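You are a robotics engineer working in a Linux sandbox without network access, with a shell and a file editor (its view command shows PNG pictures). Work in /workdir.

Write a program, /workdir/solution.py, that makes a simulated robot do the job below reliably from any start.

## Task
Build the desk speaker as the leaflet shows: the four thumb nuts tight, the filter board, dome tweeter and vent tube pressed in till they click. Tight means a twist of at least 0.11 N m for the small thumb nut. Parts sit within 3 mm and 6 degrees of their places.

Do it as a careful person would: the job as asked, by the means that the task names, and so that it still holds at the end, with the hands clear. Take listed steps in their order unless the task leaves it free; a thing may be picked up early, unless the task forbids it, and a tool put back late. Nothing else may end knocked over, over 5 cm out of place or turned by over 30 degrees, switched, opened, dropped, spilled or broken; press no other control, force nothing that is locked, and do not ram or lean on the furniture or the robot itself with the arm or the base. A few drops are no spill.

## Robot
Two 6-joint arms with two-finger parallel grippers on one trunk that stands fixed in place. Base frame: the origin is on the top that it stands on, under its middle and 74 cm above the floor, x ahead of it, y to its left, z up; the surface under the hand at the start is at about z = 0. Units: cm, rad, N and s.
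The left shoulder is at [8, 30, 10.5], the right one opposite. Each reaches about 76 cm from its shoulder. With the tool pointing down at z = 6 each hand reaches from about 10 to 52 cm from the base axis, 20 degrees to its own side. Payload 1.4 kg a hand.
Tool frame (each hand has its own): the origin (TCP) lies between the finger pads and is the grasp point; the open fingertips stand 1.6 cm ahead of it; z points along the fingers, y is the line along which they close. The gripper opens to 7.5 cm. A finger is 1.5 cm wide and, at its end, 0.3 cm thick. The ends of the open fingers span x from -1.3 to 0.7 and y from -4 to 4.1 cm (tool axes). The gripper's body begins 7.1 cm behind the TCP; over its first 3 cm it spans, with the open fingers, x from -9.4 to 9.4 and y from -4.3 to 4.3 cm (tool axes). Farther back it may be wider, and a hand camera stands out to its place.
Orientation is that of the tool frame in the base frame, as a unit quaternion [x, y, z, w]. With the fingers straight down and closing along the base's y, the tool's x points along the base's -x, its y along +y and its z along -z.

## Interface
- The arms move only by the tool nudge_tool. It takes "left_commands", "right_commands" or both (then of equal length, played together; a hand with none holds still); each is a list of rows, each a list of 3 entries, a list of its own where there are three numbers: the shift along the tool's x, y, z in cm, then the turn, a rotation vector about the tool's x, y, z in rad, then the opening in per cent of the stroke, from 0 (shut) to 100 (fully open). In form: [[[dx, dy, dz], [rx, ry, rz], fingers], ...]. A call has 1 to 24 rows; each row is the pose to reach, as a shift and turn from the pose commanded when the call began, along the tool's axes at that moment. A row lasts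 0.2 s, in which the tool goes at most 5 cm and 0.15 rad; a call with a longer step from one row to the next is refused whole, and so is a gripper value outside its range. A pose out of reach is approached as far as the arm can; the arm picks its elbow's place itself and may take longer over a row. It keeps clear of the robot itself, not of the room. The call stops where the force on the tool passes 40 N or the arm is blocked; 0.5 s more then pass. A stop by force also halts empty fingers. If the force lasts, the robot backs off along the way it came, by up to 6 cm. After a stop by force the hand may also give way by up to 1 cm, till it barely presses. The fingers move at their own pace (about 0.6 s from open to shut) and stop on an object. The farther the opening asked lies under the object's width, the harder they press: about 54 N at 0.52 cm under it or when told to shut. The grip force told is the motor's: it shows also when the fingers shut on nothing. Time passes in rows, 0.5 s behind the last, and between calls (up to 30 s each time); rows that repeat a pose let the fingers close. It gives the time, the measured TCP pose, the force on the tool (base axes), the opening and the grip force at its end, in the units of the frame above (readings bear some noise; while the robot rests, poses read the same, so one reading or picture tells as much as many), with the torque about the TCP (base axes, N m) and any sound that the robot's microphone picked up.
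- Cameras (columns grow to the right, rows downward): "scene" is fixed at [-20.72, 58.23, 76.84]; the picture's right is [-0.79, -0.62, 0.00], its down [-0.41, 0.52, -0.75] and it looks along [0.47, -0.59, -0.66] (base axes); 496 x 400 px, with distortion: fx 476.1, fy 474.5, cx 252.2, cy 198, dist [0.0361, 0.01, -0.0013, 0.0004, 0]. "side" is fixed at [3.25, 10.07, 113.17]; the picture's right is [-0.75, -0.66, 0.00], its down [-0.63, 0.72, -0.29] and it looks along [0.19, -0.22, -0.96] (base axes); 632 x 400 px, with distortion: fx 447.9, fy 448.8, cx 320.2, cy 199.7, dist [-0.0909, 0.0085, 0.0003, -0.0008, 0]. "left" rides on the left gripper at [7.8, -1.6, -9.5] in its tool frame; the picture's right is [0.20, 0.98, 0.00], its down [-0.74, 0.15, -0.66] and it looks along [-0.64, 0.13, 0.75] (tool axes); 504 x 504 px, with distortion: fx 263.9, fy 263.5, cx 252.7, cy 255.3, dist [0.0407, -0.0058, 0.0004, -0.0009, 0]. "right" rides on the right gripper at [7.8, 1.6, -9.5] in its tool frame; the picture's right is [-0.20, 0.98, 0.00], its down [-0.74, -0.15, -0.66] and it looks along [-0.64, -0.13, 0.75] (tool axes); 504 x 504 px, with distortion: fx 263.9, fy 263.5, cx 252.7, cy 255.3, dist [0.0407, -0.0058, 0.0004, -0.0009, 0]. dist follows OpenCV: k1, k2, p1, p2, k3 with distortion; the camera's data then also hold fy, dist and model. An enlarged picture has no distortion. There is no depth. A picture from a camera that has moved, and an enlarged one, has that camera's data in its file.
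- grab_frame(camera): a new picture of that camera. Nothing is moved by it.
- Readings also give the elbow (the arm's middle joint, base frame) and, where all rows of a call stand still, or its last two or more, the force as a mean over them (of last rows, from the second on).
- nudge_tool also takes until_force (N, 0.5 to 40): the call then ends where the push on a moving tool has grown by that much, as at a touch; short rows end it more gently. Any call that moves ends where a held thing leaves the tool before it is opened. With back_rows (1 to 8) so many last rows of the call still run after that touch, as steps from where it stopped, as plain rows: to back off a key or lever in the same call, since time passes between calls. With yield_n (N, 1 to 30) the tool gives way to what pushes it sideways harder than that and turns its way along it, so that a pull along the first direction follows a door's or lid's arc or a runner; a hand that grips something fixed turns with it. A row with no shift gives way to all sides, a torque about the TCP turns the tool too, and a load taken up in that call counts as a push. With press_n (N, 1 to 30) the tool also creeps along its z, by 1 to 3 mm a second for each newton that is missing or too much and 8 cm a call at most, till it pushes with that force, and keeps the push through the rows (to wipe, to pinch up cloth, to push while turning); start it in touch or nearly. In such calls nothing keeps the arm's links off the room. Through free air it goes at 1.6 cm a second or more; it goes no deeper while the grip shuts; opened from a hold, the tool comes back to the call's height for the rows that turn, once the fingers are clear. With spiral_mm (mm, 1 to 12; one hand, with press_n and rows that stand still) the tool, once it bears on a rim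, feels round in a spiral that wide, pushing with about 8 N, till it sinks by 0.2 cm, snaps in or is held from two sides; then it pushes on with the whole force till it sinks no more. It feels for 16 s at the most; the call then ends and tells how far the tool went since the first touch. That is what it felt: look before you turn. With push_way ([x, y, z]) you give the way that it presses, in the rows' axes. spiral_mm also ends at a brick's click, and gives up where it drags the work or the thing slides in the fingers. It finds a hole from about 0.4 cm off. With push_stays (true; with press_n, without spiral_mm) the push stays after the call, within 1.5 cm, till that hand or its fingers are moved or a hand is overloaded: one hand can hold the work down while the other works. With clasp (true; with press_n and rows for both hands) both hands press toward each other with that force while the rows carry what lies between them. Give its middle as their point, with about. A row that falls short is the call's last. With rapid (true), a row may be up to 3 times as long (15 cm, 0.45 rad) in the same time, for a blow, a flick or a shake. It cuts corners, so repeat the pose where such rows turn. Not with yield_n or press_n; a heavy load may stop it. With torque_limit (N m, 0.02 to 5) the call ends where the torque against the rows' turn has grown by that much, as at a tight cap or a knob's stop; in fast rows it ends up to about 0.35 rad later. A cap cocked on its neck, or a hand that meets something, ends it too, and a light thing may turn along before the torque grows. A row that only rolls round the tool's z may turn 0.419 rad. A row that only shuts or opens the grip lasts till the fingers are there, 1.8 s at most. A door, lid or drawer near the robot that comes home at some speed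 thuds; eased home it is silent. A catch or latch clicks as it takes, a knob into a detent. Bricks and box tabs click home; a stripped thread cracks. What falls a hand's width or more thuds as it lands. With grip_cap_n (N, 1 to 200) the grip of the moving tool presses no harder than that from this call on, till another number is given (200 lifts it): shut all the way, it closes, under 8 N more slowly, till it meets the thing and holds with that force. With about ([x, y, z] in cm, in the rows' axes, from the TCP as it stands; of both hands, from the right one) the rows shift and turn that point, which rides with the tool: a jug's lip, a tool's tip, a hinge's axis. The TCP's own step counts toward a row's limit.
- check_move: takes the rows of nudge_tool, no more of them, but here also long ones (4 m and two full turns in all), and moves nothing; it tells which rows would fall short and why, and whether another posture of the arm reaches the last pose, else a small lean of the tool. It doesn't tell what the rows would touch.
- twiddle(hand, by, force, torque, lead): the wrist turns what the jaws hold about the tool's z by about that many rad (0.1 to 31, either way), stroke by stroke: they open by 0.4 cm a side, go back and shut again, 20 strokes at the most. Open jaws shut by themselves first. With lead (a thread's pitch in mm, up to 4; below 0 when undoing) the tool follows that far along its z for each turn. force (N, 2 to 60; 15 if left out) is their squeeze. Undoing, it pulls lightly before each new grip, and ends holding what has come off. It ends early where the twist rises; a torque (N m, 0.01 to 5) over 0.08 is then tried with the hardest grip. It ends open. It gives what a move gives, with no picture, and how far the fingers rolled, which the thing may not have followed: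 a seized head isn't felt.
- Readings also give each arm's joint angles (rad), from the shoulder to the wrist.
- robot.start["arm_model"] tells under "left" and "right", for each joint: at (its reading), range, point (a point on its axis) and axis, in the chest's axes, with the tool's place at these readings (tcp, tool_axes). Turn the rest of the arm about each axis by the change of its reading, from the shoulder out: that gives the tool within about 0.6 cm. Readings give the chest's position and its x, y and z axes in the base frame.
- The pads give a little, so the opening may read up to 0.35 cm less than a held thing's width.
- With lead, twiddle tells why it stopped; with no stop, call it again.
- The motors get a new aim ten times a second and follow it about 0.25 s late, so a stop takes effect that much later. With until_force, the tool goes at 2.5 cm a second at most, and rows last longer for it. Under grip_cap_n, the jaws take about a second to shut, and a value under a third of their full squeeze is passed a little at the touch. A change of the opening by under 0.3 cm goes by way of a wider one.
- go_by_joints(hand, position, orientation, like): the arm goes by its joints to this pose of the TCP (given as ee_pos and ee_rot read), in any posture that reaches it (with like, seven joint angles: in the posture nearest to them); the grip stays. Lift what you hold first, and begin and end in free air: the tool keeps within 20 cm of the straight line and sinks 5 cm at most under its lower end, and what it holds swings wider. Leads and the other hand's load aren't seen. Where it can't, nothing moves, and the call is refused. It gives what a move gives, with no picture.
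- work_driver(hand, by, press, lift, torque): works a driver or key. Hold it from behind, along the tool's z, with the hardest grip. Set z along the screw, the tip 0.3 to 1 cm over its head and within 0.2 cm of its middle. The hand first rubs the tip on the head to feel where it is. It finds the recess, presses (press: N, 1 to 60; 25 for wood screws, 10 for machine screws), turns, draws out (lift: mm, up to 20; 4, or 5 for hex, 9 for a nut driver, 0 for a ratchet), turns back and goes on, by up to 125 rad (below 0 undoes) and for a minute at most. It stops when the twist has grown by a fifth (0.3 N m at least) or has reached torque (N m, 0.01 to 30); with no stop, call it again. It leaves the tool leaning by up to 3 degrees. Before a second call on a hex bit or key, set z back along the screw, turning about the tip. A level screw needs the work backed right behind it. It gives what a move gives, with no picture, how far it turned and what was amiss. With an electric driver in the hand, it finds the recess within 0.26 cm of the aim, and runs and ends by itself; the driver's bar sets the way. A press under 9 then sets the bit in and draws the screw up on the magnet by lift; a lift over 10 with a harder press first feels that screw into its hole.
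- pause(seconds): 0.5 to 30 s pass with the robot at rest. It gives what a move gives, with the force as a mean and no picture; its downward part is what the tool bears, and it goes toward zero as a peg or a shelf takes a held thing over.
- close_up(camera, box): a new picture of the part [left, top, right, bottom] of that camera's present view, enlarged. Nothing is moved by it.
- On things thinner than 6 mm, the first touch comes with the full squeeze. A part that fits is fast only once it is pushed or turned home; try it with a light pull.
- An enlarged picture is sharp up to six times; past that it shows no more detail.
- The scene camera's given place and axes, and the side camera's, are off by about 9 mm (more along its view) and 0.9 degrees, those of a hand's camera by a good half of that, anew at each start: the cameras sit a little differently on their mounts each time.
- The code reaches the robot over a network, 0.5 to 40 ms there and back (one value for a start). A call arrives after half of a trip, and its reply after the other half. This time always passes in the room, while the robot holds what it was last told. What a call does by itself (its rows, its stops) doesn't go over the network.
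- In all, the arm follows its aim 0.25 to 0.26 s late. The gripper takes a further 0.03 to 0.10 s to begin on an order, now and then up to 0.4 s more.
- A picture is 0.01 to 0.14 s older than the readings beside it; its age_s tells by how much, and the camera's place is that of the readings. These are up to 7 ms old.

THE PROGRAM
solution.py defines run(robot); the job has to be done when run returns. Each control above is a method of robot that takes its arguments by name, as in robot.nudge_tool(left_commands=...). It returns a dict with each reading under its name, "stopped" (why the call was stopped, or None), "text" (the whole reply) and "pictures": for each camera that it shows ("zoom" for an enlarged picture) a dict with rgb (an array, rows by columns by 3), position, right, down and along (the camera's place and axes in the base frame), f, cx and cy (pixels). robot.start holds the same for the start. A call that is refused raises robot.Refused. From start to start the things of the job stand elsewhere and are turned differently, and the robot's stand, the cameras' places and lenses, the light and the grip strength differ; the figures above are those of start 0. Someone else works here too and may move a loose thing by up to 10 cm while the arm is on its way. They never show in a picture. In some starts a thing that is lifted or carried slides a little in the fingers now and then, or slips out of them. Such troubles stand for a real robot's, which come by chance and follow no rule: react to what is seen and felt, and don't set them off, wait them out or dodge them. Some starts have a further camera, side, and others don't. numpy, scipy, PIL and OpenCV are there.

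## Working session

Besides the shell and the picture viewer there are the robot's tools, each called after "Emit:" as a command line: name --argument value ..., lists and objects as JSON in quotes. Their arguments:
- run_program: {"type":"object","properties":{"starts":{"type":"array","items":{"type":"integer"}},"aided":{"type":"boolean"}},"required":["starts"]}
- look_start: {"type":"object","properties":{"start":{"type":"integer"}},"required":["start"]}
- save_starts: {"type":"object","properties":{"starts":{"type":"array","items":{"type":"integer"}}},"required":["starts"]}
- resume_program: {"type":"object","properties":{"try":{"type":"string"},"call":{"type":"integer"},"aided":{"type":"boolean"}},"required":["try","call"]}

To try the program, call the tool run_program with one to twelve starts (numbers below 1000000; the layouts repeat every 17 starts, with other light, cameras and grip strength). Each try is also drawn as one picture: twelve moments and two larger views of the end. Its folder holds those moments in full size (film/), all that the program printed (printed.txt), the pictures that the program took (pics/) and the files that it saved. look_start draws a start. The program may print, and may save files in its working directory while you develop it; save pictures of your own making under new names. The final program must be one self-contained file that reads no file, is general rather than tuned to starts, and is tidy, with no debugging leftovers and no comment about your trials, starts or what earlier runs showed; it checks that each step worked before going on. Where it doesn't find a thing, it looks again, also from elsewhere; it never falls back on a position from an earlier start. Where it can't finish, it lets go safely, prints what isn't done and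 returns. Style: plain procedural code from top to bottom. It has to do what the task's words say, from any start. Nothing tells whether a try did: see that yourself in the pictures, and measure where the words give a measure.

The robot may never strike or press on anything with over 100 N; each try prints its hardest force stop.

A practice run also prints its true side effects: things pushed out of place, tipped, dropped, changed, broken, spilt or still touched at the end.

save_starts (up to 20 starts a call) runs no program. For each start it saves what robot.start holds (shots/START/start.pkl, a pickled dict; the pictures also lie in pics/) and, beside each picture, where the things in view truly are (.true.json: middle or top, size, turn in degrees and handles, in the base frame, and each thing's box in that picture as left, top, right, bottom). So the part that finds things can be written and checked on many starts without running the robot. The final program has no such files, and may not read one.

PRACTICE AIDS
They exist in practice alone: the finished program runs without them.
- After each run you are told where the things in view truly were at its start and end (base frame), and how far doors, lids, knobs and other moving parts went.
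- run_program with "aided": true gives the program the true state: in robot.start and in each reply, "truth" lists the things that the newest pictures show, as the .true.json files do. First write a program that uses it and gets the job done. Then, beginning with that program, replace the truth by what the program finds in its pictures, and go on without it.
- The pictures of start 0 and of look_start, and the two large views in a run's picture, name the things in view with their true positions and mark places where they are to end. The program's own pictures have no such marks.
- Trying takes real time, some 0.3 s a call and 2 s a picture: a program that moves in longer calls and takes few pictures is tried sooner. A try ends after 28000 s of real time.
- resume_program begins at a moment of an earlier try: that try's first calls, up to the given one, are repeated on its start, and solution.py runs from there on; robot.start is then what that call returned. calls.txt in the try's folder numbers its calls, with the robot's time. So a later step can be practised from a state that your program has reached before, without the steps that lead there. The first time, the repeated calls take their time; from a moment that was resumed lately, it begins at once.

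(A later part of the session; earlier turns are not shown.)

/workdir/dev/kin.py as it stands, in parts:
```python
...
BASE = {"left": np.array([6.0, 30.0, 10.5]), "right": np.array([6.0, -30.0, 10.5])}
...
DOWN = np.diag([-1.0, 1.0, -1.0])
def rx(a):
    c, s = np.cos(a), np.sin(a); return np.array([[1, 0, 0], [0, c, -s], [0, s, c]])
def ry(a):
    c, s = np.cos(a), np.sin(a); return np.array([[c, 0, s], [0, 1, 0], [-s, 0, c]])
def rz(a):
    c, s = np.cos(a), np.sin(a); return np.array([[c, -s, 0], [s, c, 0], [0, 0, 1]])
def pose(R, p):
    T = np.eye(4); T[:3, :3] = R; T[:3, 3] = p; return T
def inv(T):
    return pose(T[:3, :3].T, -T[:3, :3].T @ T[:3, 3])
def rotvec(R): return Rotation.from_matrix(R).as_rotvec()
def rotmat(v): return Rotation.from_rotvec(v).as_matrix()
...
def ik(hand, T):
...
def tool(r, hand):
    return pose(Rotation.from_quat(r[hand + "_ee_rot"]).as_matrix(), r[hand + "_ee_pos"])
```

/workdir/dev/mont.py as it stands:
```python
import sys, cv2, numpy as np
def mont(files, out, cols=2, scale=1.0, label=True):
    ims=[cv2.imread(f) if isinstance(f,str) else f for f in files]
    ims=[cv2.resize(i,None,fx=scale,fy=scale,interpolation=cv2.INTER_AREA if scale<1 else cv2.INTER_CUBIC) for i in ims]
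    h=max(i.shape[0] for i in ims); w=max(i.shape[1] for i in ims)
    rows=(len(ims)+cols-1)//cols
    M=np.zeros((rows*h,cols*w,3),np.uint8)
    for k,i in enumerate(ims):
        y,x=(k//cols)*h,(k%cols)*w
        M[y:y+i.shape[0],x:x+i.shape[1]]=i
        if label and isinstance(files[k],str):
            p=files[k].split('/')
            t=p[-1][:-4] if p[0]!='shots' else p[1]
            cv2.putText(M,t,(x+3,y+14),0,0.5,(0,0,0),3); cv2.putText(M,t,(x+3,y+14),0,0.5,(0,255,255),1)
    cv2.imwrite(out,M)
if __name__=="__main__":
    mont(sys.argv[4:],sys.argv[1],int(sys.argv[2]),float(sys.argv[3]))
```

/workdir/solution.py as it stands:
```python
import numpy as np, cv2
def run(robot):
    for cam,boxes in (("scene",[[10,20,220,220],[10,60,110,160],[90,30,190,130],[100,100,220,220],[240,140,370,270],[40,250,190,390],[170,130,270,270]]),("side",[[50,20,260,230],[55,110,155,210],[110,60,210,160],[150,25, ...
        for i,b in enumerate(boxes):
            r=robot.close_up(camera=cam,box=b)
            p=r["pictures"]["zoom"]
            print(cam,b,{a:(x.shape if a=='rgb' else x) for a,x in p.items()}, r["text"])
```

```bash
cd /workdir; cat > dev/explib.py <<'E'
import pickle, time
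np.set_printoptions(precision=2,suppress=True,linewidth=200)
LOG=[]
S={}
def rec(tag,r,**k):
    d={a:b for a,b in r.items() if a not in('pictures',)}
    d['pictures']={c:{a:(b if a!='rgb' else None) for a,b in p.items()} for c,p in (r.get('pictures') or {}).items()}
    d['tag']=tag; d.update(k); d['call']=S.get('n',0); LOG.append(d)
def call(robot,name,tag='',**k):
    S['n']=S.get('n',0)+1
    r=getattr(robot,name)(**k)
    if 'left_ee_pos' in r: S['r']=r
    rec(tag or name,r,args=k,last={a:b for a,b in S.get('r',{}).items() if a not in('pictures','truth','text')})
    return r
def quat(T): return Rotation.from_matrix(T[:3,:3]).as_quat().tolist()
def gj(robot,hand,T):
    q,m=ik(hand,T)
    r=call(robot,'go_by_joints',hand=hand,position=T[:3,3].tolist(),orientation=quat(T),like=np.insert(q,2,0).tolist())
    S[hand]=T.copy(); show(r,hand,'gj'); return r
def show(r,hand,tag):
    M=tool(r,hand); T=S[hand]
    print(S['n'],tag,hand,f"t={r['time']:.1f}",'at',M[:3,3],'err',M[:3,3]-T[:3,3],np.degrees(rotvec(M[:3,:3]@T[:3,:3].T)),'F',r[hand+'_ft_force'],r[hand+'_moment'],'gap',r[hand+'_finger_gap'],r[hand+'_grasp_force'],r['stopped'], list(r.get('pictures') or []))
def mv(robot,hand,T,g=100,step=2.0,hold=0,**k):
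    D=inv(S[hand])@T; v=rotvec(D[:3,:3]); n=int(max(1,np.ceil(np.linalg.norm(D[:3,3])/step),np.ceil(np.linalg.norm(v)/0.12)))
    rows=[[(D[:3,3]*(i+1)/n).tolist(),(v*(i+1)/n).tolist(),g] for i in range(n)]
    rows+=[rows[-1]]*hold
    r=call(robot,'nudge_tool',**{hand+'_commands':rows},**k)
    S[hand]=T.copy(); show(r,hand,'mv'); return r
def tp(hand,p,roll=0,tilt=0,side=0):
    d=np.array(p[:2])-BASE[hand][:2]; a=np.arctan2(d[1],d[0])
    return pose(rz(a)@ry(-np.radians(tilt))@rx(np.radians(side))@rz(np.radians(roll))@DOWN,p)
def proj(pic,P):
    d=np.array(P)-pic['position']; z=d@pic['along']
    return np.array([pic['cx']+pic['f']*(d@pic['right'])/z,pic['cy']+pic['f']*(d@pic['down'])/z]),z
def zoom_on(robot,hand,pic,P,rad):
    c,z=proj(pic,P); w=max(42,pic['f']*rad/z)
    c=np.clip(c,w,504-w)
    return call(robot,'close_up',camera=hand,box=[float(c[0]-w),float(c[1]-w),float(c[0]+w),float(c[1]+w)])
def save(): pickle.dump(LOG,open('log.pkl','wb'))
E
cat > dev/e1.py <<'E'
def run(robot):
    S['r']=robot.start
    for h in ('left','right'): S[h]=tool(robot.start,h)
    h='right'
    t0=time.time()
    r=mv(robot,h,tp(h,[35,-30,22],0,25)); print(r['text']); print(r.keys())
    r=mv(robot,'left',tp('left',[35,30,22],0,25))
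    r=gj(robot,h,tp(h,[26,-14,20],20,20)); print(r['text'])
    def snap(h,*Ps):
        pic=call(robot,'grab_frame',camera=h); 
        if S['n']<8: print(pic['text'],pic.keys())
        pic=pic['pictures'][h]
        for P,rad in Ps: zoom_on(robot,h,pic,P,rad)
    # cabinet 16,-4 yaw 78
    for p,roll,tilt,side in (([20,-2,18],0,10,0),([19,0,15],0,0,0),([20,-6,16],40,10,0),([14,-2,16],-40,10,0),([16,-4,18],90,10,-25),([16,-4,18],-90,10,25),([19,0,15],0,0,0)):
        T=tp(h,p,roll,tilt,side); print(ik(h,T))
        gj(robot,h,T); snap(h,([16,-4,4],13))
    gj(robot,h,tp(h,[30,-20,18],0,15))
    gj(robot,h,tp(h,[33,-20,12],0,0)); snap(h,([30,-20,3],8))
    gj(robot,h,tp(h,[33,-22,12],60,0)); snap(h,([30,-20,3],8))
    gj(robot,h,tp(h,[45,-28,7],0,10)); snap(h,([46,-28,1.3],5),([44,-40,.7],2))
    gj(robot,h,tp(h,[45,-28,7],70,10)); snap(h,([46,-28,1.3],5))
    gj(robot,h,tp(h,[44,-45,7],0,10)); snap(h,([44,-46,1.3],5),([44,-40,.7],2))
    gj(robot,h,tp(h,[32,-37,5],0,0)); snap(h,([31,-37,.7],3))
    gj(robot,h,tp(h,[38,-20,14],0,20))
    gj(robot,h,tp(h,[38,-13,8],0,10)); snap(h,([37,-13,1.5],3),([46,-4,2],4))
    gj(robot,h,tp(h,[44,-6,10],0,30)); snap(h,([46,-4,2],4))
    gj(robot,h,tp(h,[35,-30,22],0,25))
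    h='left'
    gj(robot,h,tp(h,[41,29,14],0,10)); snap(h,([43,29,2],14))
    gj(robot,h,tp(h,[43,29,14],90,10,-30)); snap(h,([43,29,2],14))
    gj(robot,h,tp(h,[26,34,9],0,0)); snap(h,([24,34,1.4],4))
    gj(robot,h,tp(h,[22,34,9],0,30)); snap(h,([24,34,1.4],4))
    gj(robot,h,tp(h,[22,24,16],0,10))
    gj(robot,h,tp(h,[20,17,13],0,0)); snap(h,([17,19,4],8))
    for g in (100,75,50,25,0):
        mv(robot,h,S[h],g,hold=3); snap(h)
    print('wall',time.time()-t0)
    save()
E
cat dev/kin.py dev/explib.py dev/e1.py > solution.py
```

```text
(no output)
```

Emit:
run_program --starts '[3]' --aided true

```text
start 3: the program crashed; ended at 28 s after 64 calls; force stops 0; side effects: none; picture: runs/003_start3/film.png
truly, at the start (base frame, cm): desk speaker cabinet middle [16.0, -3.7, 3.6], turned 78.0 degrees; damping ring middle [44.5, -46.1, 1.1], turned -172.0 degrees; window brace middle [30.0, -20.5, 3.6], turned -90.0 degrees; walnut dowel middle [44.0, -12.2, 1.5], turned 20.0 degrees; walnut dowel middle [37.3, -12.9, 1.5], turned -56.0 degrees; walnut dowel middle [29.9, 10.7, 1.5], turned 64.0 degrees; walnut dowel middle [41.2, -14.1, 1.5], turned 101.0 degrees; front baffle middle [43.0, 28.7, 2.5], turned -90.0 degrees; bass driver middle [17.2, 18.8, 3.5], turned -108.0 degrees; filter board middle [45.7, -27.9, 1.3], turned -76.0 degrees; small thumb nut middle [44.1, -40.5, 0.7], turned 162.0 degrees; small thumb nut middle [31.1, -37.1, 0.7], turned 29.0 degrees; small thumb nut middle [25.1, -43.8, 0.7], turned 62.0 degrees; small thumb nut middle [31.2, -7.8, 0.7], turned -4.0 degrees; dome tweeter middle [24.0, 34.3, 1.4], turned 14.0 degrees; bass vent tube middle [45.9, -3.6, 2.3], turned 136.0 degrees
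truly, at the end (base frame, cm): desk speaker cabinet middle [16.0, -3.7, 3.6], turned 78.0 degrees; damping ring middle [44.5, -46.1, 1.1], turned -172.0 degrees; window brace middle [30.0, -20.5, 3.6], turned -90.0 degrees; walnut dowel middle [44.0, -12.2, 1.5], turned 20.0 degrees; walnut dowel middle [37.3, -12.9, 1.5], turned -56.0 degrees; walnut dowel middle [29.9, 10.7, 1.5], turned 64.0 degrees; walnut dowel middle [41.2, -14.1, 1.5], turned 101.0 degrees; front baffle middle [43.0, 28.7, 2.5], turned -90.0 degrees; bass driver middle [17.2, 18.8, 3.5], turned -108.0 degrees; filter board middle [45.7, -27.9, 1.3], turned -76.0 degrees; small thumb nut middle [44.1, -40.5, 0.7], turned 162.0 degrees; small thumb nut middle [31.1, -37.1, 0.7], turned 29.0 degrees; small thumb nut middle [25.1, -43.8, 0.7], turned 62.0 degrees; small thumb nut middle [31.2, -7.8, 0.7], turned -4.0 degrees; dome tweeter middle [24.0, 34.3, 1.4], turned 14.0 degrees; bass vent tube middle [45.9, -3.6, 2.3], turned 136.0 degrees
] gap 7.51 0.0 None []
32 gj right t=17.4 at [ 44.94 -27.97   7.2 ] err [-0.06  0.03  0.2 ] [ 0.06 -0.45  0.41] F [-5.3, -0.5, -1.5] [-0.08, 0.0, 0.01] gap 7.51 0.0 None []
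36 gj right t=18.6 at [ 45.02 -28.06   6.9 ] err [ 0.02 -0.06 -0.1 ] [ 0.07  0.55 -0.31] F [2.3, 1.0, 1.0] [0.01, 0.03, -0.02] gap 7.51 0.1 None []
39 gj right t=19.8 at [ 43.91 -45.12   7.13] err [-0.09 -0.12  0.13] [-0.22 -0.11  0.01] F [-5.2, 1.7, -1.6] [-0.08, -0.01, 0.01] gap 7.51 0.1 None []
43 gj right t=20.9 at [ 32.04 -37.08   5.02] err [ 0.04 -0.08  0.02] [ 0.14  0.21 -0.11] F [-0.5, -0.2, -0.2] [-0.07, 0.0, -0.03] gap 7.51 0.1 None []
46 gj right t=22.1 at [ 37.99 -20.07  13.59] err [-0.01 -0.07 -0.41] [ 0.3   0.61 -0.35] F [-3.7, -1.2, -3.2] [0.06, -0.06, 0.0] gap 7.51 0.0 None []
47 gj right t=23.0 at [ 37.98 -13.04   7.97] err [-0.02 -0.04 -0.03] [ 0.06 -0.15 -0.33] F [-5.3, -3.0, -2.4] [0.02, -0.07, 0.04] gap 7.51 0.0 None []
51 gj right t=23.9 at [43.87 -6.18  9.99] err [-0.13 -0.18 -0.01] [-0.06  0.09 -0.32] F [3.2, 1.5, 0.8] [-0.05, 0.04, 0.0] gap 7.51 0.0 None []
54 gj right t=25.1 at [ 35.26 -29.92  22.29] err [0.26 0.08 0.29] [-0.4  -0.77  0.73] F [2.0, 0.6, 2.4] [-0.06, -0.08, 0.02] gap 7.51 0.1 None []
55 gj left t=26.1 at [40.88 29.14 13.89] err [-0.12  0.14 -0.11] [0.13 0.13 0.15] F [-4.1, 0.3, -2.2] [-0.01, -0.04, -0.07] gap 7.47 0.0 None []
58 gj left t=27.2 at [43.09 29.03 14.22] err [0.09 0.03 0.22] [ 0.45 -0.53 -0.38] F [1.8, 0.7, -0.8] [0.06, -0.01, 0.0] gap 7.47 0.0 None []
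61 gj left t=28.4 at [26.11 34.07  8.98] err [ 0.11  0.07 -0.02] [-0.05  0.46  0.51] F [2.8, 1.7, 0.1] [-0.05, -0.03, 0.0] gap 7.47 0.1 None []
Traceback (most recent call last):
  File "solution.py", line 126, in run
    gj(robot,h,tp(h,[22,34,9],0,30)); snap(h,([24,34,1.4],4))
    ~~^^^^^^^^^^^^^^^^^^^^^^^^^^^^^^
  File "solution.py", line 72, in gj
    r=call(robot,'go_by_joints',hand=hand,position=T[:3,3].tolist(),orientation=quat(T),like=np.insert(q,2,0).tolist())
  File "solution.py", line 65, in call
    r=getattr(robot,name)(**k)
Refused: it found no way there; nothing moved
```

```bash
cd /workdir; head -c 6000 runs/003_start3/printed.txt; ls runs/003_start3 runs/003_start3/pics | tr '\n' ' '
```

```text
1 mv right t=1.8 at [ 34.89 -29.95  22.  ] err [-0.11  0.05  0.  ] [-0.14  0.51  0.09] F [1.9, -0.5, 1.6] [0.04, 0.01, -0.02] gap 7.51 0.0 None []
time: 1.8
left_ee_pos: [39.67, 29.66, 11.36]
left_ee_rot: [0.001, 1.0, -0.003, -0.007]
left_ft_force: [1.1, -0.2, 0.1]
left_moment: [-0.04, 0.0, 0.0]
left_finger_gap: 7.47
left_grasp_force: 0.0
left_joint angles: [0.007, 0.438, 0.0, 1.335, 1.382, 1.566, 0.005]
left_elbow: [19.38, 29.83, 34.36]
right_ee_pos: [34.89, -29.95, 22.0]
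right_ee_rot: [-0.001, 0.977, -0.001, 0.212]
right_ft_force: [1.9, -0.5, 1.6]
right_moment: [0.04, 0.01, -0.02]
right_finger_gap: 7.51
right_grasp_force: 0.0
right_joint angles: [0.003, -0.101, 0.0, 1.552, 1.264, 1.573, 0.0]
right_elbow: [5.32, -29.95, 36.86]
right joints allow a turn about the tool's z of: [2.094, -2.094]
chest position: [-0.01, -0.01, 10.49]
chest axes: [[1.0, 0.0, 0.0], [0.0, 1.0, 0.0], [0.0, 0.0, 1.0]]
dict_keys(['stopped', 'text', 'time', 'left_ee_pos', 'left_ee_rot', 'left_ft_force', 'left_moment', 'left_finger_gap', 'left_grasp_force', 'left_joint angles', 'left_elbow', 'right_ee_pos', 'right_ee_rot', 'right_ft_force', 'right_moment', 'right_finger_gap', 'right_grasp_force', 'right_joint angles', 'right_elbow', "right joints allow a turn about the tool's z of", 'chest position', 'chest axes', 'truth', 'pictures'])
2 mv left t=3.5 at [35.04 29.86 22.  ] err [ 0.04 -0.14  0.  ] [ 0.05  0.18 -0.22] F [0.4, 0.5, -0.9] [-0.01, -0.06, -0.01] gap 7.47 0.1 None []
3 gj right t=4.7 at [ 26.14 -13.79  19.99] err [ 0.14  0.21 -0.01] [ 0.55  0.09 -0.44] F [1.3, 1.6, 1.8] [0.03, -0.03, 0.01] gap 7.51 0.1 None []
time: 4.7
left_ee_pos: [35.01, 29.96, 21.94]
left_ee_rot: [0.001, 0.977, 0.001, 0.215]
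left_ft_force: [1.4, -0.8, 1.9]
left_moment: [0.01, 0.0, 0.0]
left_finger_gap: 7.47
left_grasp_force: 0.1
left_joint angles: [0.002, -0.103, 0.0, 1.555, 1.257, 1.573, 0.0]
left_elbow: [5.16, 29.85, 36.65]
right_ee_pos: [26.14, -13.79, 19.99]
right_ee_rot: [-0.478, 0.86, 0.032, 0.173]
right_ft_force: [1.3, 1.6, 1.8]
right_moment: [0.03, -0.03, 0.01]
right_finger_gap: 7.51
right_grasp_force: 0.1
right_joint angles: [0.735, -0.176, 0.0, 1.686, 1.278, 1.587, -0.283]
right_elbow: [3.93, -31.73, 36.53]
chest position: [-0.01, -0.01, 10.49]
chest axes: [[1.0, 0.0, 0.0], [0.0, 1.0, 0.0], [0.0, 0.0, 1.0]]
(array([ 1.11,  0.19,  1.38,  1.4 ,  1.57, -0.  ]), np.float64(0.1399490449289167))
4 gj right t=5.7 at [20.13 -2.15 18.04] err [ 0.13 -0.15  0.04] [ 0.36 -0.29 -0.21] F [-2.3, -4.3, -3.6] [0.06, -0.04, -0.01] gap 7.51 0.2 None []
taken dict_keys(['stopped', 'text', 'taken', 'truth', 'pictures'])
(array([ 1.16,  0.4 ,  1.25,  1.5 ,  1.57, -0.  ]), np.float64(0.03875511835743861))
7 gj right t=6.6 at [18.98 -0.08 14.85] err [-0.02 -0.08 -0.15] [ 0.48 -0.1   0.01] F [-1.0, -1.5, -1.2] [0.05, 0.01, 0.02] gap 7.51 0.1 None []
(array([ 1.14,  0.  ,  1.67,  1.29,  1.59, -0.6 ]), np.float64(0.24599375995125672))
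10 gj right t=7.6 at [19.88 -5.83 16.  ] err [-0.12  0.17  0.  ] [-0.16  0.33 -0.28] F [1.7, 1.6, 1.7] [-0.05, 0.07, -0.06] gap 7.51 0.1 None []
(array([1.2 , 0.05, 1.62, 1.29, 1.55, 0.6 ]), np.float64(0.24456619174702032))
13 gj right t=8.8 at [14.16 -2.13 16.  ] err [ 0.16 -0.13  0.  ] [-0.05 -0.35  0.35] F [0.4, -0.4, 0.8] [-0.06, -0.02, 0.03] gap 7.51 0.0 None []
(array([ 1.61,  0.03,  1.72,  1.42,  2.04, -1.12]), np.float64(0.11971141557810205))
16 gj right t=10.2 at [15.96 -3.86 17.89] err [-0.04  0.14 -0.11] [ 0.22  0.15 -0.42] F [0.3, 0.5, -0.1] [0.05, 0.08, -0.02] gap 7.51 0.0 None []
(array([0.8 , 0.03, 1.72, 1.42, 1.1 , 1.12]), np.float64(0.11971141557810205))
19 gj right t=11.8 at [15.91 -3.98 17.88] err [-0.09  0.02 -0.12] [-0.13 -0.7   0.54] F [0.1, 0.4, -2.3] [0.07, -0.03, 0.03] gap 7.51 0.0 None []
(array([ 1.16,  0.4 ,  1.25,  1.5 ,  1.57, -0.  ]), np.float64(0.03875511835743861))
22 gj right t=12.9 at [19.   -0.01 15.11] err [ 0.   -0.01  0.11] [ 0.7   0.19 -0.4 ] F [-0.9, -1.9, -1.3] [0.06, 0.03, -0.03] gap 7.51 0.1 None []
25 gj right t=14.2 at [ 30.09 -19.99  17.98] err [ 0.09  0.01 -0.02] [-0.59  0.11  0.23] F [0.5, -0.1, -0.2] [0.0, 0.05, -0.02] gap 7.51 0.1 None []
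26 gj right t=15.2 at [ 32.93 -20.03  11.87] err [-0.07 -0.03 -0.13] [-0.05 -0.36  0.18] F [-2.8, -0.2, -1.8] [0.0, -0.01, -0.02] gap 7.51 0.0 None []
29 gj right t=16.3 at [ 33.11 -22.08  11.96] err [ 0.11 -0.08 -0.04] [-0.21  0.27 -0.72] F [3.8, 1.2, 1.7] [-0.04, 0.02, -0.05] gap 7.51 0.0 None []
32 gj right t=17.4 at [ 44.94 -27.97   7.2 ] err [-0.06  0.03  0.2 ] [ 0.06 -0.45  0.41] F [-5.3, -0.5, -1.5] [-0.08, 0.0, 0.01] gap 7.51 0.0 None []
36 gj right t=18.6 at [ 45.02 -28.06   6.9 ] err [ 0.02 -0.06 -0.1 ] [ 0.07  0.55 -0.31] F [2.3, 1.0, 1.0] [0.01, 0.03, -0.02] gap 7.51 0.1 None []
39 gj right t=19.8 at [ 43.91 -45.12   7.13] err [-0.09 -0.12  0.13] [-0.22 -0.11  0.01] F [-5.2, 1.7, -1.6] [-0.08, -0.01, 0.01] gap 7.51 0.1 None []
43 gj right t=20.9 at [ 32.04 -37.08   5.02] err [ 0.04 -0.08  0.02] [ 0.14  0.21 -0.11] F [-0.5, -0.2, -0.2] [-0.07, 0.0, -0.03] gap 7.51 0.1 None []
46 gj right t=22.1 at [ 37.99 -20.07  13.59] err [-0.01 -0.07 -0.41] [ 0.3   0.61 -0.35] F [-3.7, -1.2, -3.2] [0.06, -0.06, 0.0] gap 7.51 0.0 None []
47 gj right t=23.0 at [ 37.98 -13.04   7.97] err [-0.02 -0.04 -0.03] [ 0.06 -0.15 -0.33] F [-5.3, -3.0, -2.4] [0.02, -0.07, 0.04] gap 7.51 0.0 None []
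51 gj right t=23.9 at [43.87 -6.18  9.99] err [-0.13 -0.18 -0.01] [-0.06  0.09 -0.32] F [3.2, 1.5, 0.8] [-0.05, 0.04, 0.0] gap 7.51 0.0 None []
54 gj right t=25.1 at [ 35.26 -29.92  22.29] err [0.26 0.08 0.29] [-0.4  -0.77  0.73] F [2.0, 0.6, 2.4] [-0.06, -0.08, 0.02] gap 7.51 0.1 None []
55 gj left t=26.1 at [40.88 29.14 13.89] err [-0.12  0.14 -0.11] [0.13 0.13 0.15] F [-4.1, 0.3, -2.2] [-0.01, -0.04, -0.07] gap 7.47 0.0 None []
58 gj left t=27.2 at [43.09 29.03 14.22] err [0.09 0.03 0.22] [ 0.45 -0.53 -0.38] F [1.8, 0.7, -0.8] [0.06, -0.01, 0.0] gap 7.47 0.0 None []
61 gj left t=28.4 at [26.11 34.07  8.98] err [ 0.11  0.07 -0.02] [-0.05  0.46  0.51] F [2.8,runs/003_start3: calls.txt film film.png pics printed.txt solution.py  runs/003_start3/pics: 000_left.json 000_left.png 000_right.json 000_right.png 000_scene.json 000_scene.png 000_side.json 000_side.png 006_right.json 006_right.png 007_zoom.json 007_zoom.png 009_right.json 009_right.png 010_zoom.json 010_zoom.png 012_right.json 012_right.png 013_zoom.json 013_zoom.png 015_right.json 015_right.png 016_zoom.json 016_zoom.png 018_right.json 018_right.png 019_zoom.json 019_zoom.png 022_right.json 022_right.png 023_zoom.json 023_zoom.png 025_right.json 025_right.png 026_zoom.json 026_zoom.png 029_right.json 029_right.png 030_zoom.json 030_zoom.png 032_right.json 032_right.png 033_zoom.json 033_zoom.png 036_right.json 036_right.png 037_zoom.json 037_zoom.png 038_zoom.json 038_zoom.png 040_right.json 040_right.png 041_zoom.json 041_zoom.png 043_right.json 043_right.png 044_zoom.json 044_zoom.png 045_zoom.json 045_zoom.png 047_right.json 047_right.png 048_zoom.json 048_zoom.png 052_right.json 052_right.png 053_zoom.json 053_zoom.png 054_zoom.json 054_zoom.png 056_right.json 056_right.png 057_zoom.json 057_zoom.png 060_left.json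 060_left.png 061_zoom.json 061_zoom.png 063_left.json 063_left.png 064_zoom.json 064_zoom.png 067_left.json 067_left.png 068_zoom.json 068_zoom.png 
```

```bash
cd /workdir; P=runs/003_start3/pics; python3 dev/mont.py dev/v/a.png 3 1 $P/006* $P/007* $P/016* $P/019* $P/022* $P/023*  2>/dev/null || python3 dev/mont.py dev/v/a.png 3 1 $P/006*g $P/007*g $P/016*g $P/019*g $P/022*g $P/023*g;  python3 dev/mont.py dev/v/b.png 4 0.9 $P/030*g $P/033*g $P/037*g $P/041*g $P/044*g $P/048*g $P/053*g $P/057*g $P/061*g $P/064*g $P/068*g $P/067*g
```

```text
(no output)
```

View /workdir/dev/v/a.png

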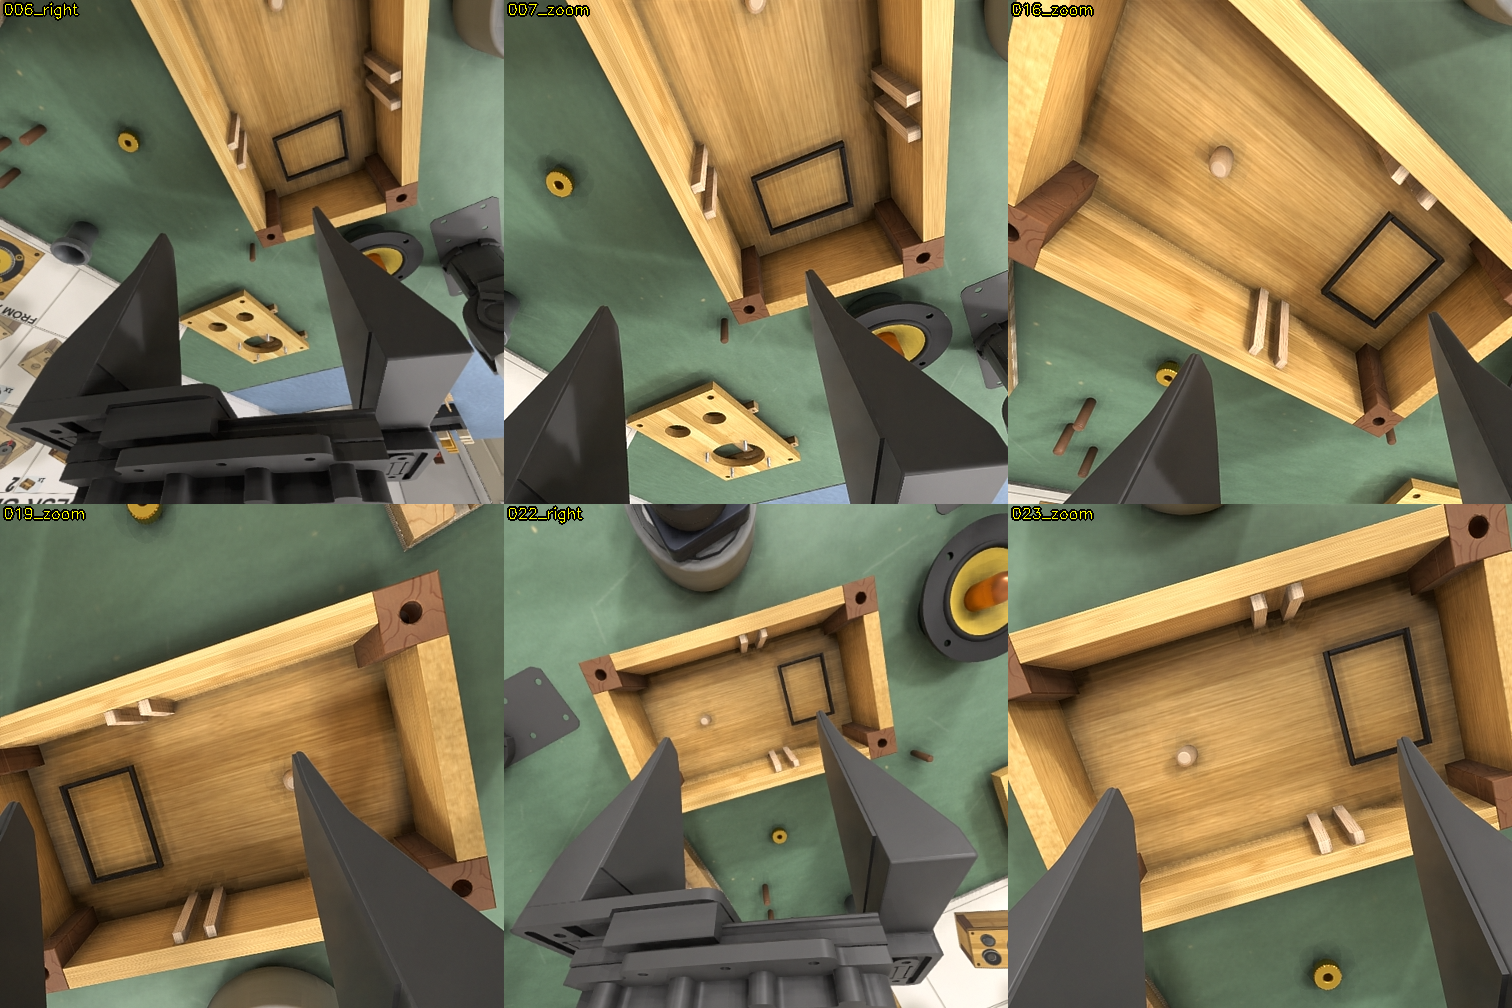

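View /workdir/dev/v/b.png

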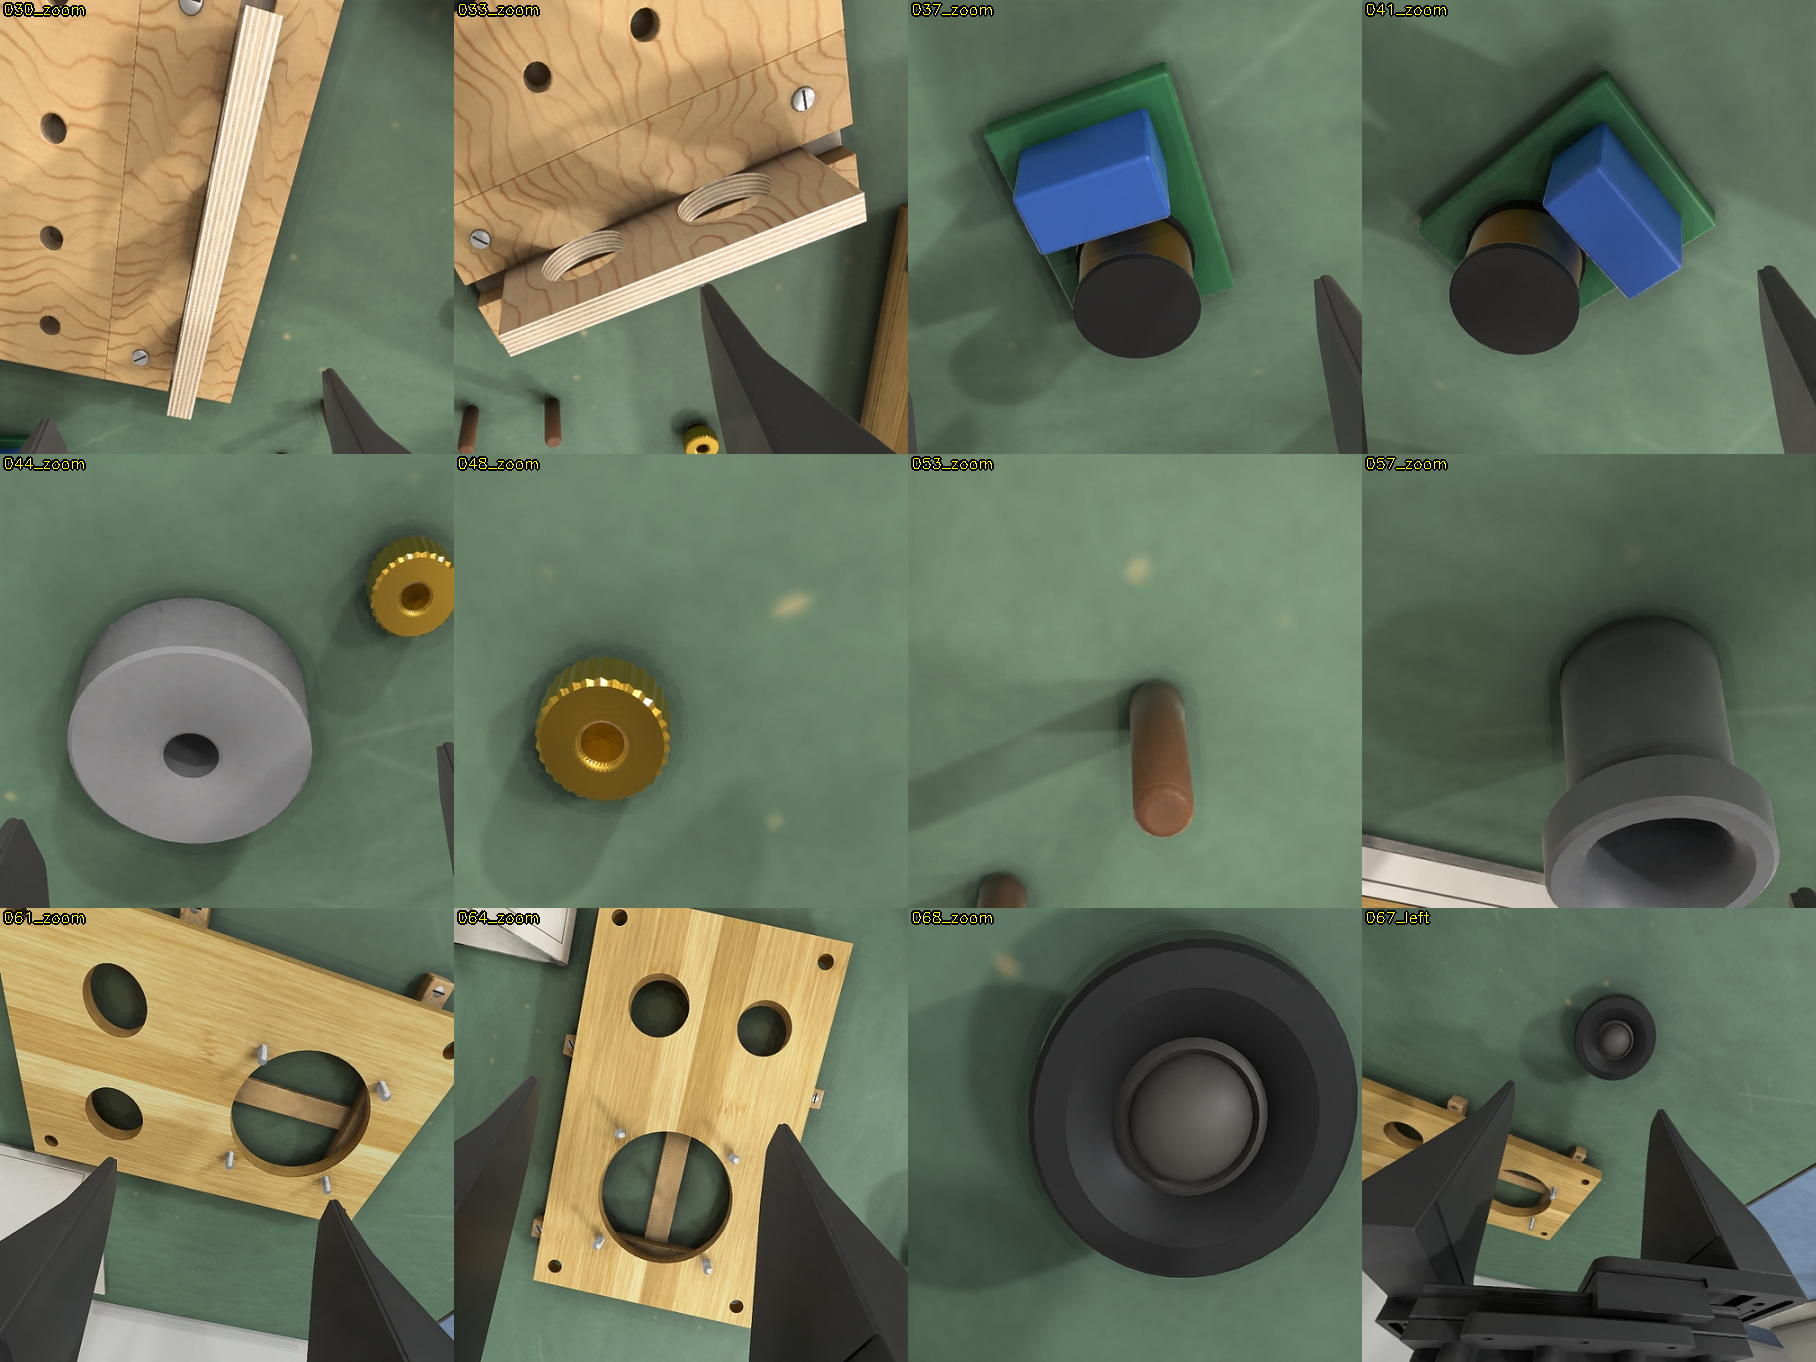

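```bash
cd /workdir; cat >> dev/explib.py <<'E'
def look_pose(hand,P,dist,az,el,spin=0):
    """camera at dist from P, seen from azimuth az / elevation el; returns tool pose"""
    s=1 if hand=='left' else -1
    C=pose(np.array([[.2*s,.98,0],[-.74,.15*s,-.66],[-.64,.13*s,.75]]).T,[7.8,-1.6*s,-9.5])
    C[:3,:3]=rotmat(rotvec(C[:3,:3]))
    d=np.array([np.cos(el)*np.cos(az),np.cos(el)*np.sin(az),np.sin(el)])
    z=-d; x=np.cross(z,[0,0,-1.]); x/=np.linalg.norm(x); y=np.cross(z,x)
    W=pose(np.array([x,y,z]).T@rz(spin)@rx(-0.4),np.array(P)+dist*d)
    return W@inv(C)
def snap(robot,h,*Ps):
    pic=call(robot,'grab_frame',camera=h)['pictures'][h]
    for P,rad in Ps: zoom_on(robot,h,pic,P,rad)
def tgj(robot,h,T):
    try: gj(robot,h,T); return True
    except robot.Refused as e: print('refused',e); return False
def far_zoom(robot,cam,P,rad):
    pic=robot.start['pictures'][cam]; c,z=proj(pic,P); w=max(34,pic['f']*rad/z)
    try: call(robot,'close_up',camera=cam,box=[float(c[0]-w),float(c[1]-w),float(c[0]+w),float(c[1]+w)])
    except robot.Refused as e: print('refused',e)
E
cat > dev/e2.py <<'E'
def run(robot):
    S['r']=robot.start
    for h in ('left','right'): S[h]=tool(robot.start,h)
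    for h in ('left','right'):
        y=BASE[h][1]
        mv(robot,h,tp(h,[35,y,22],0,25))
    h='right'
    # fingers over the empty table
    tgj(robot,h,tp(h,[22,-42,14],0,0))
    for g in (100,75,50,25,10,0):
        mv(robot,h,S[h],g,hold=3); snap(robot,h); call(robot,'close_up',camera=h,box=[140,180,360,400])
    mv(robot,h,S[h],100,hold=3)
    # leaflet
    tgj(robot,h,tp(h,[45,-8,22],0,40)); snap(robot,h,([68,9,17],5),([68,1,17],5),([68,-9,17],5),([62,-9,9],5),([60,-7,3],7))
    tgj(robot,h,tp(h,[35,-30,22],0,25))
    h='left'
    tgj(robot,h,tp(h,[24,34,14],0,0))
    tgj(robot,h,tp(h,[26,34,9],90,0,20)); snap(robot,h,([24,34,1.4],4),([17,19,4],8))
    tgj(robot,h,tp(h,[22,24,16],0,10))
    tgj(robot,h,tp(h,[20,17,13],0,0)); snap(robot,h,([17,19,4],8))
    tgj(robot,h,tp(h,[19,19,13],60,0,-20)); snap(robot,h,([17,19,4],8))
    tgj(robot,h,tp(h,[35,30,22],0,25))
    # side views from the other arm
    h='right'
    tgj(robot,h,tp(h,[30,0,14],0,30))
    tgj(robot,h,tp(h,[33,2,8],20,40)); snap(robot,h,([17,19,4],8),([24,34,1.4],4),([43,29,2],14),([43,35,2],6),([46,-4,2],4))
    tgj(robot,h,tp(h,[30,0,16],0,30))
    tgj(robot,h,tp(h,[35,-30,22],0,25))
    h='left'
    tgj(robot,h,tp(h,[36,6,14],0,30))
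    tgj(robot,h,tp(h,[36,4,7],0,45)); snap(robot,h,([46,-4,2],4),([30,-20,3],8),([46,-28,1.3],5),([41,-14,1.5],5),([35,-30,30],22))
    tgj(robot,h,tp(h,[36,6,14],0,30))
    tgj(robot,h,tp(h,[35,30,22],0,25))
    rng=np.random.default_rng(1)
    for h in ('right','left'):
        n=0
        while n<30:
            T=look_pose(h,np.array([16,-3.7,5])+rng.normal(0,1.5,3),rng.uniform(22,36),rng.uniform(-np.pi,np.pi),rng.uniform(.7,1.5),rng.uniform(-np.pi,np.pi))
            if ik(h,T)[1]<0.05 or T[2,3]<14 or T[2,2]>-.7 or np.hypot(*T[:2,3])<15: continue
            if tgj(robot,h,T):
                S['cal']=1; snap(robot,h); n+=1
        tgj(robot,h,tp(h,[35,BASE[h][1],22],0,25))
    save()
E
cat dev/kin.py dev/explib.py dev/e2.py > solution.py
```

```text
(no output)
```

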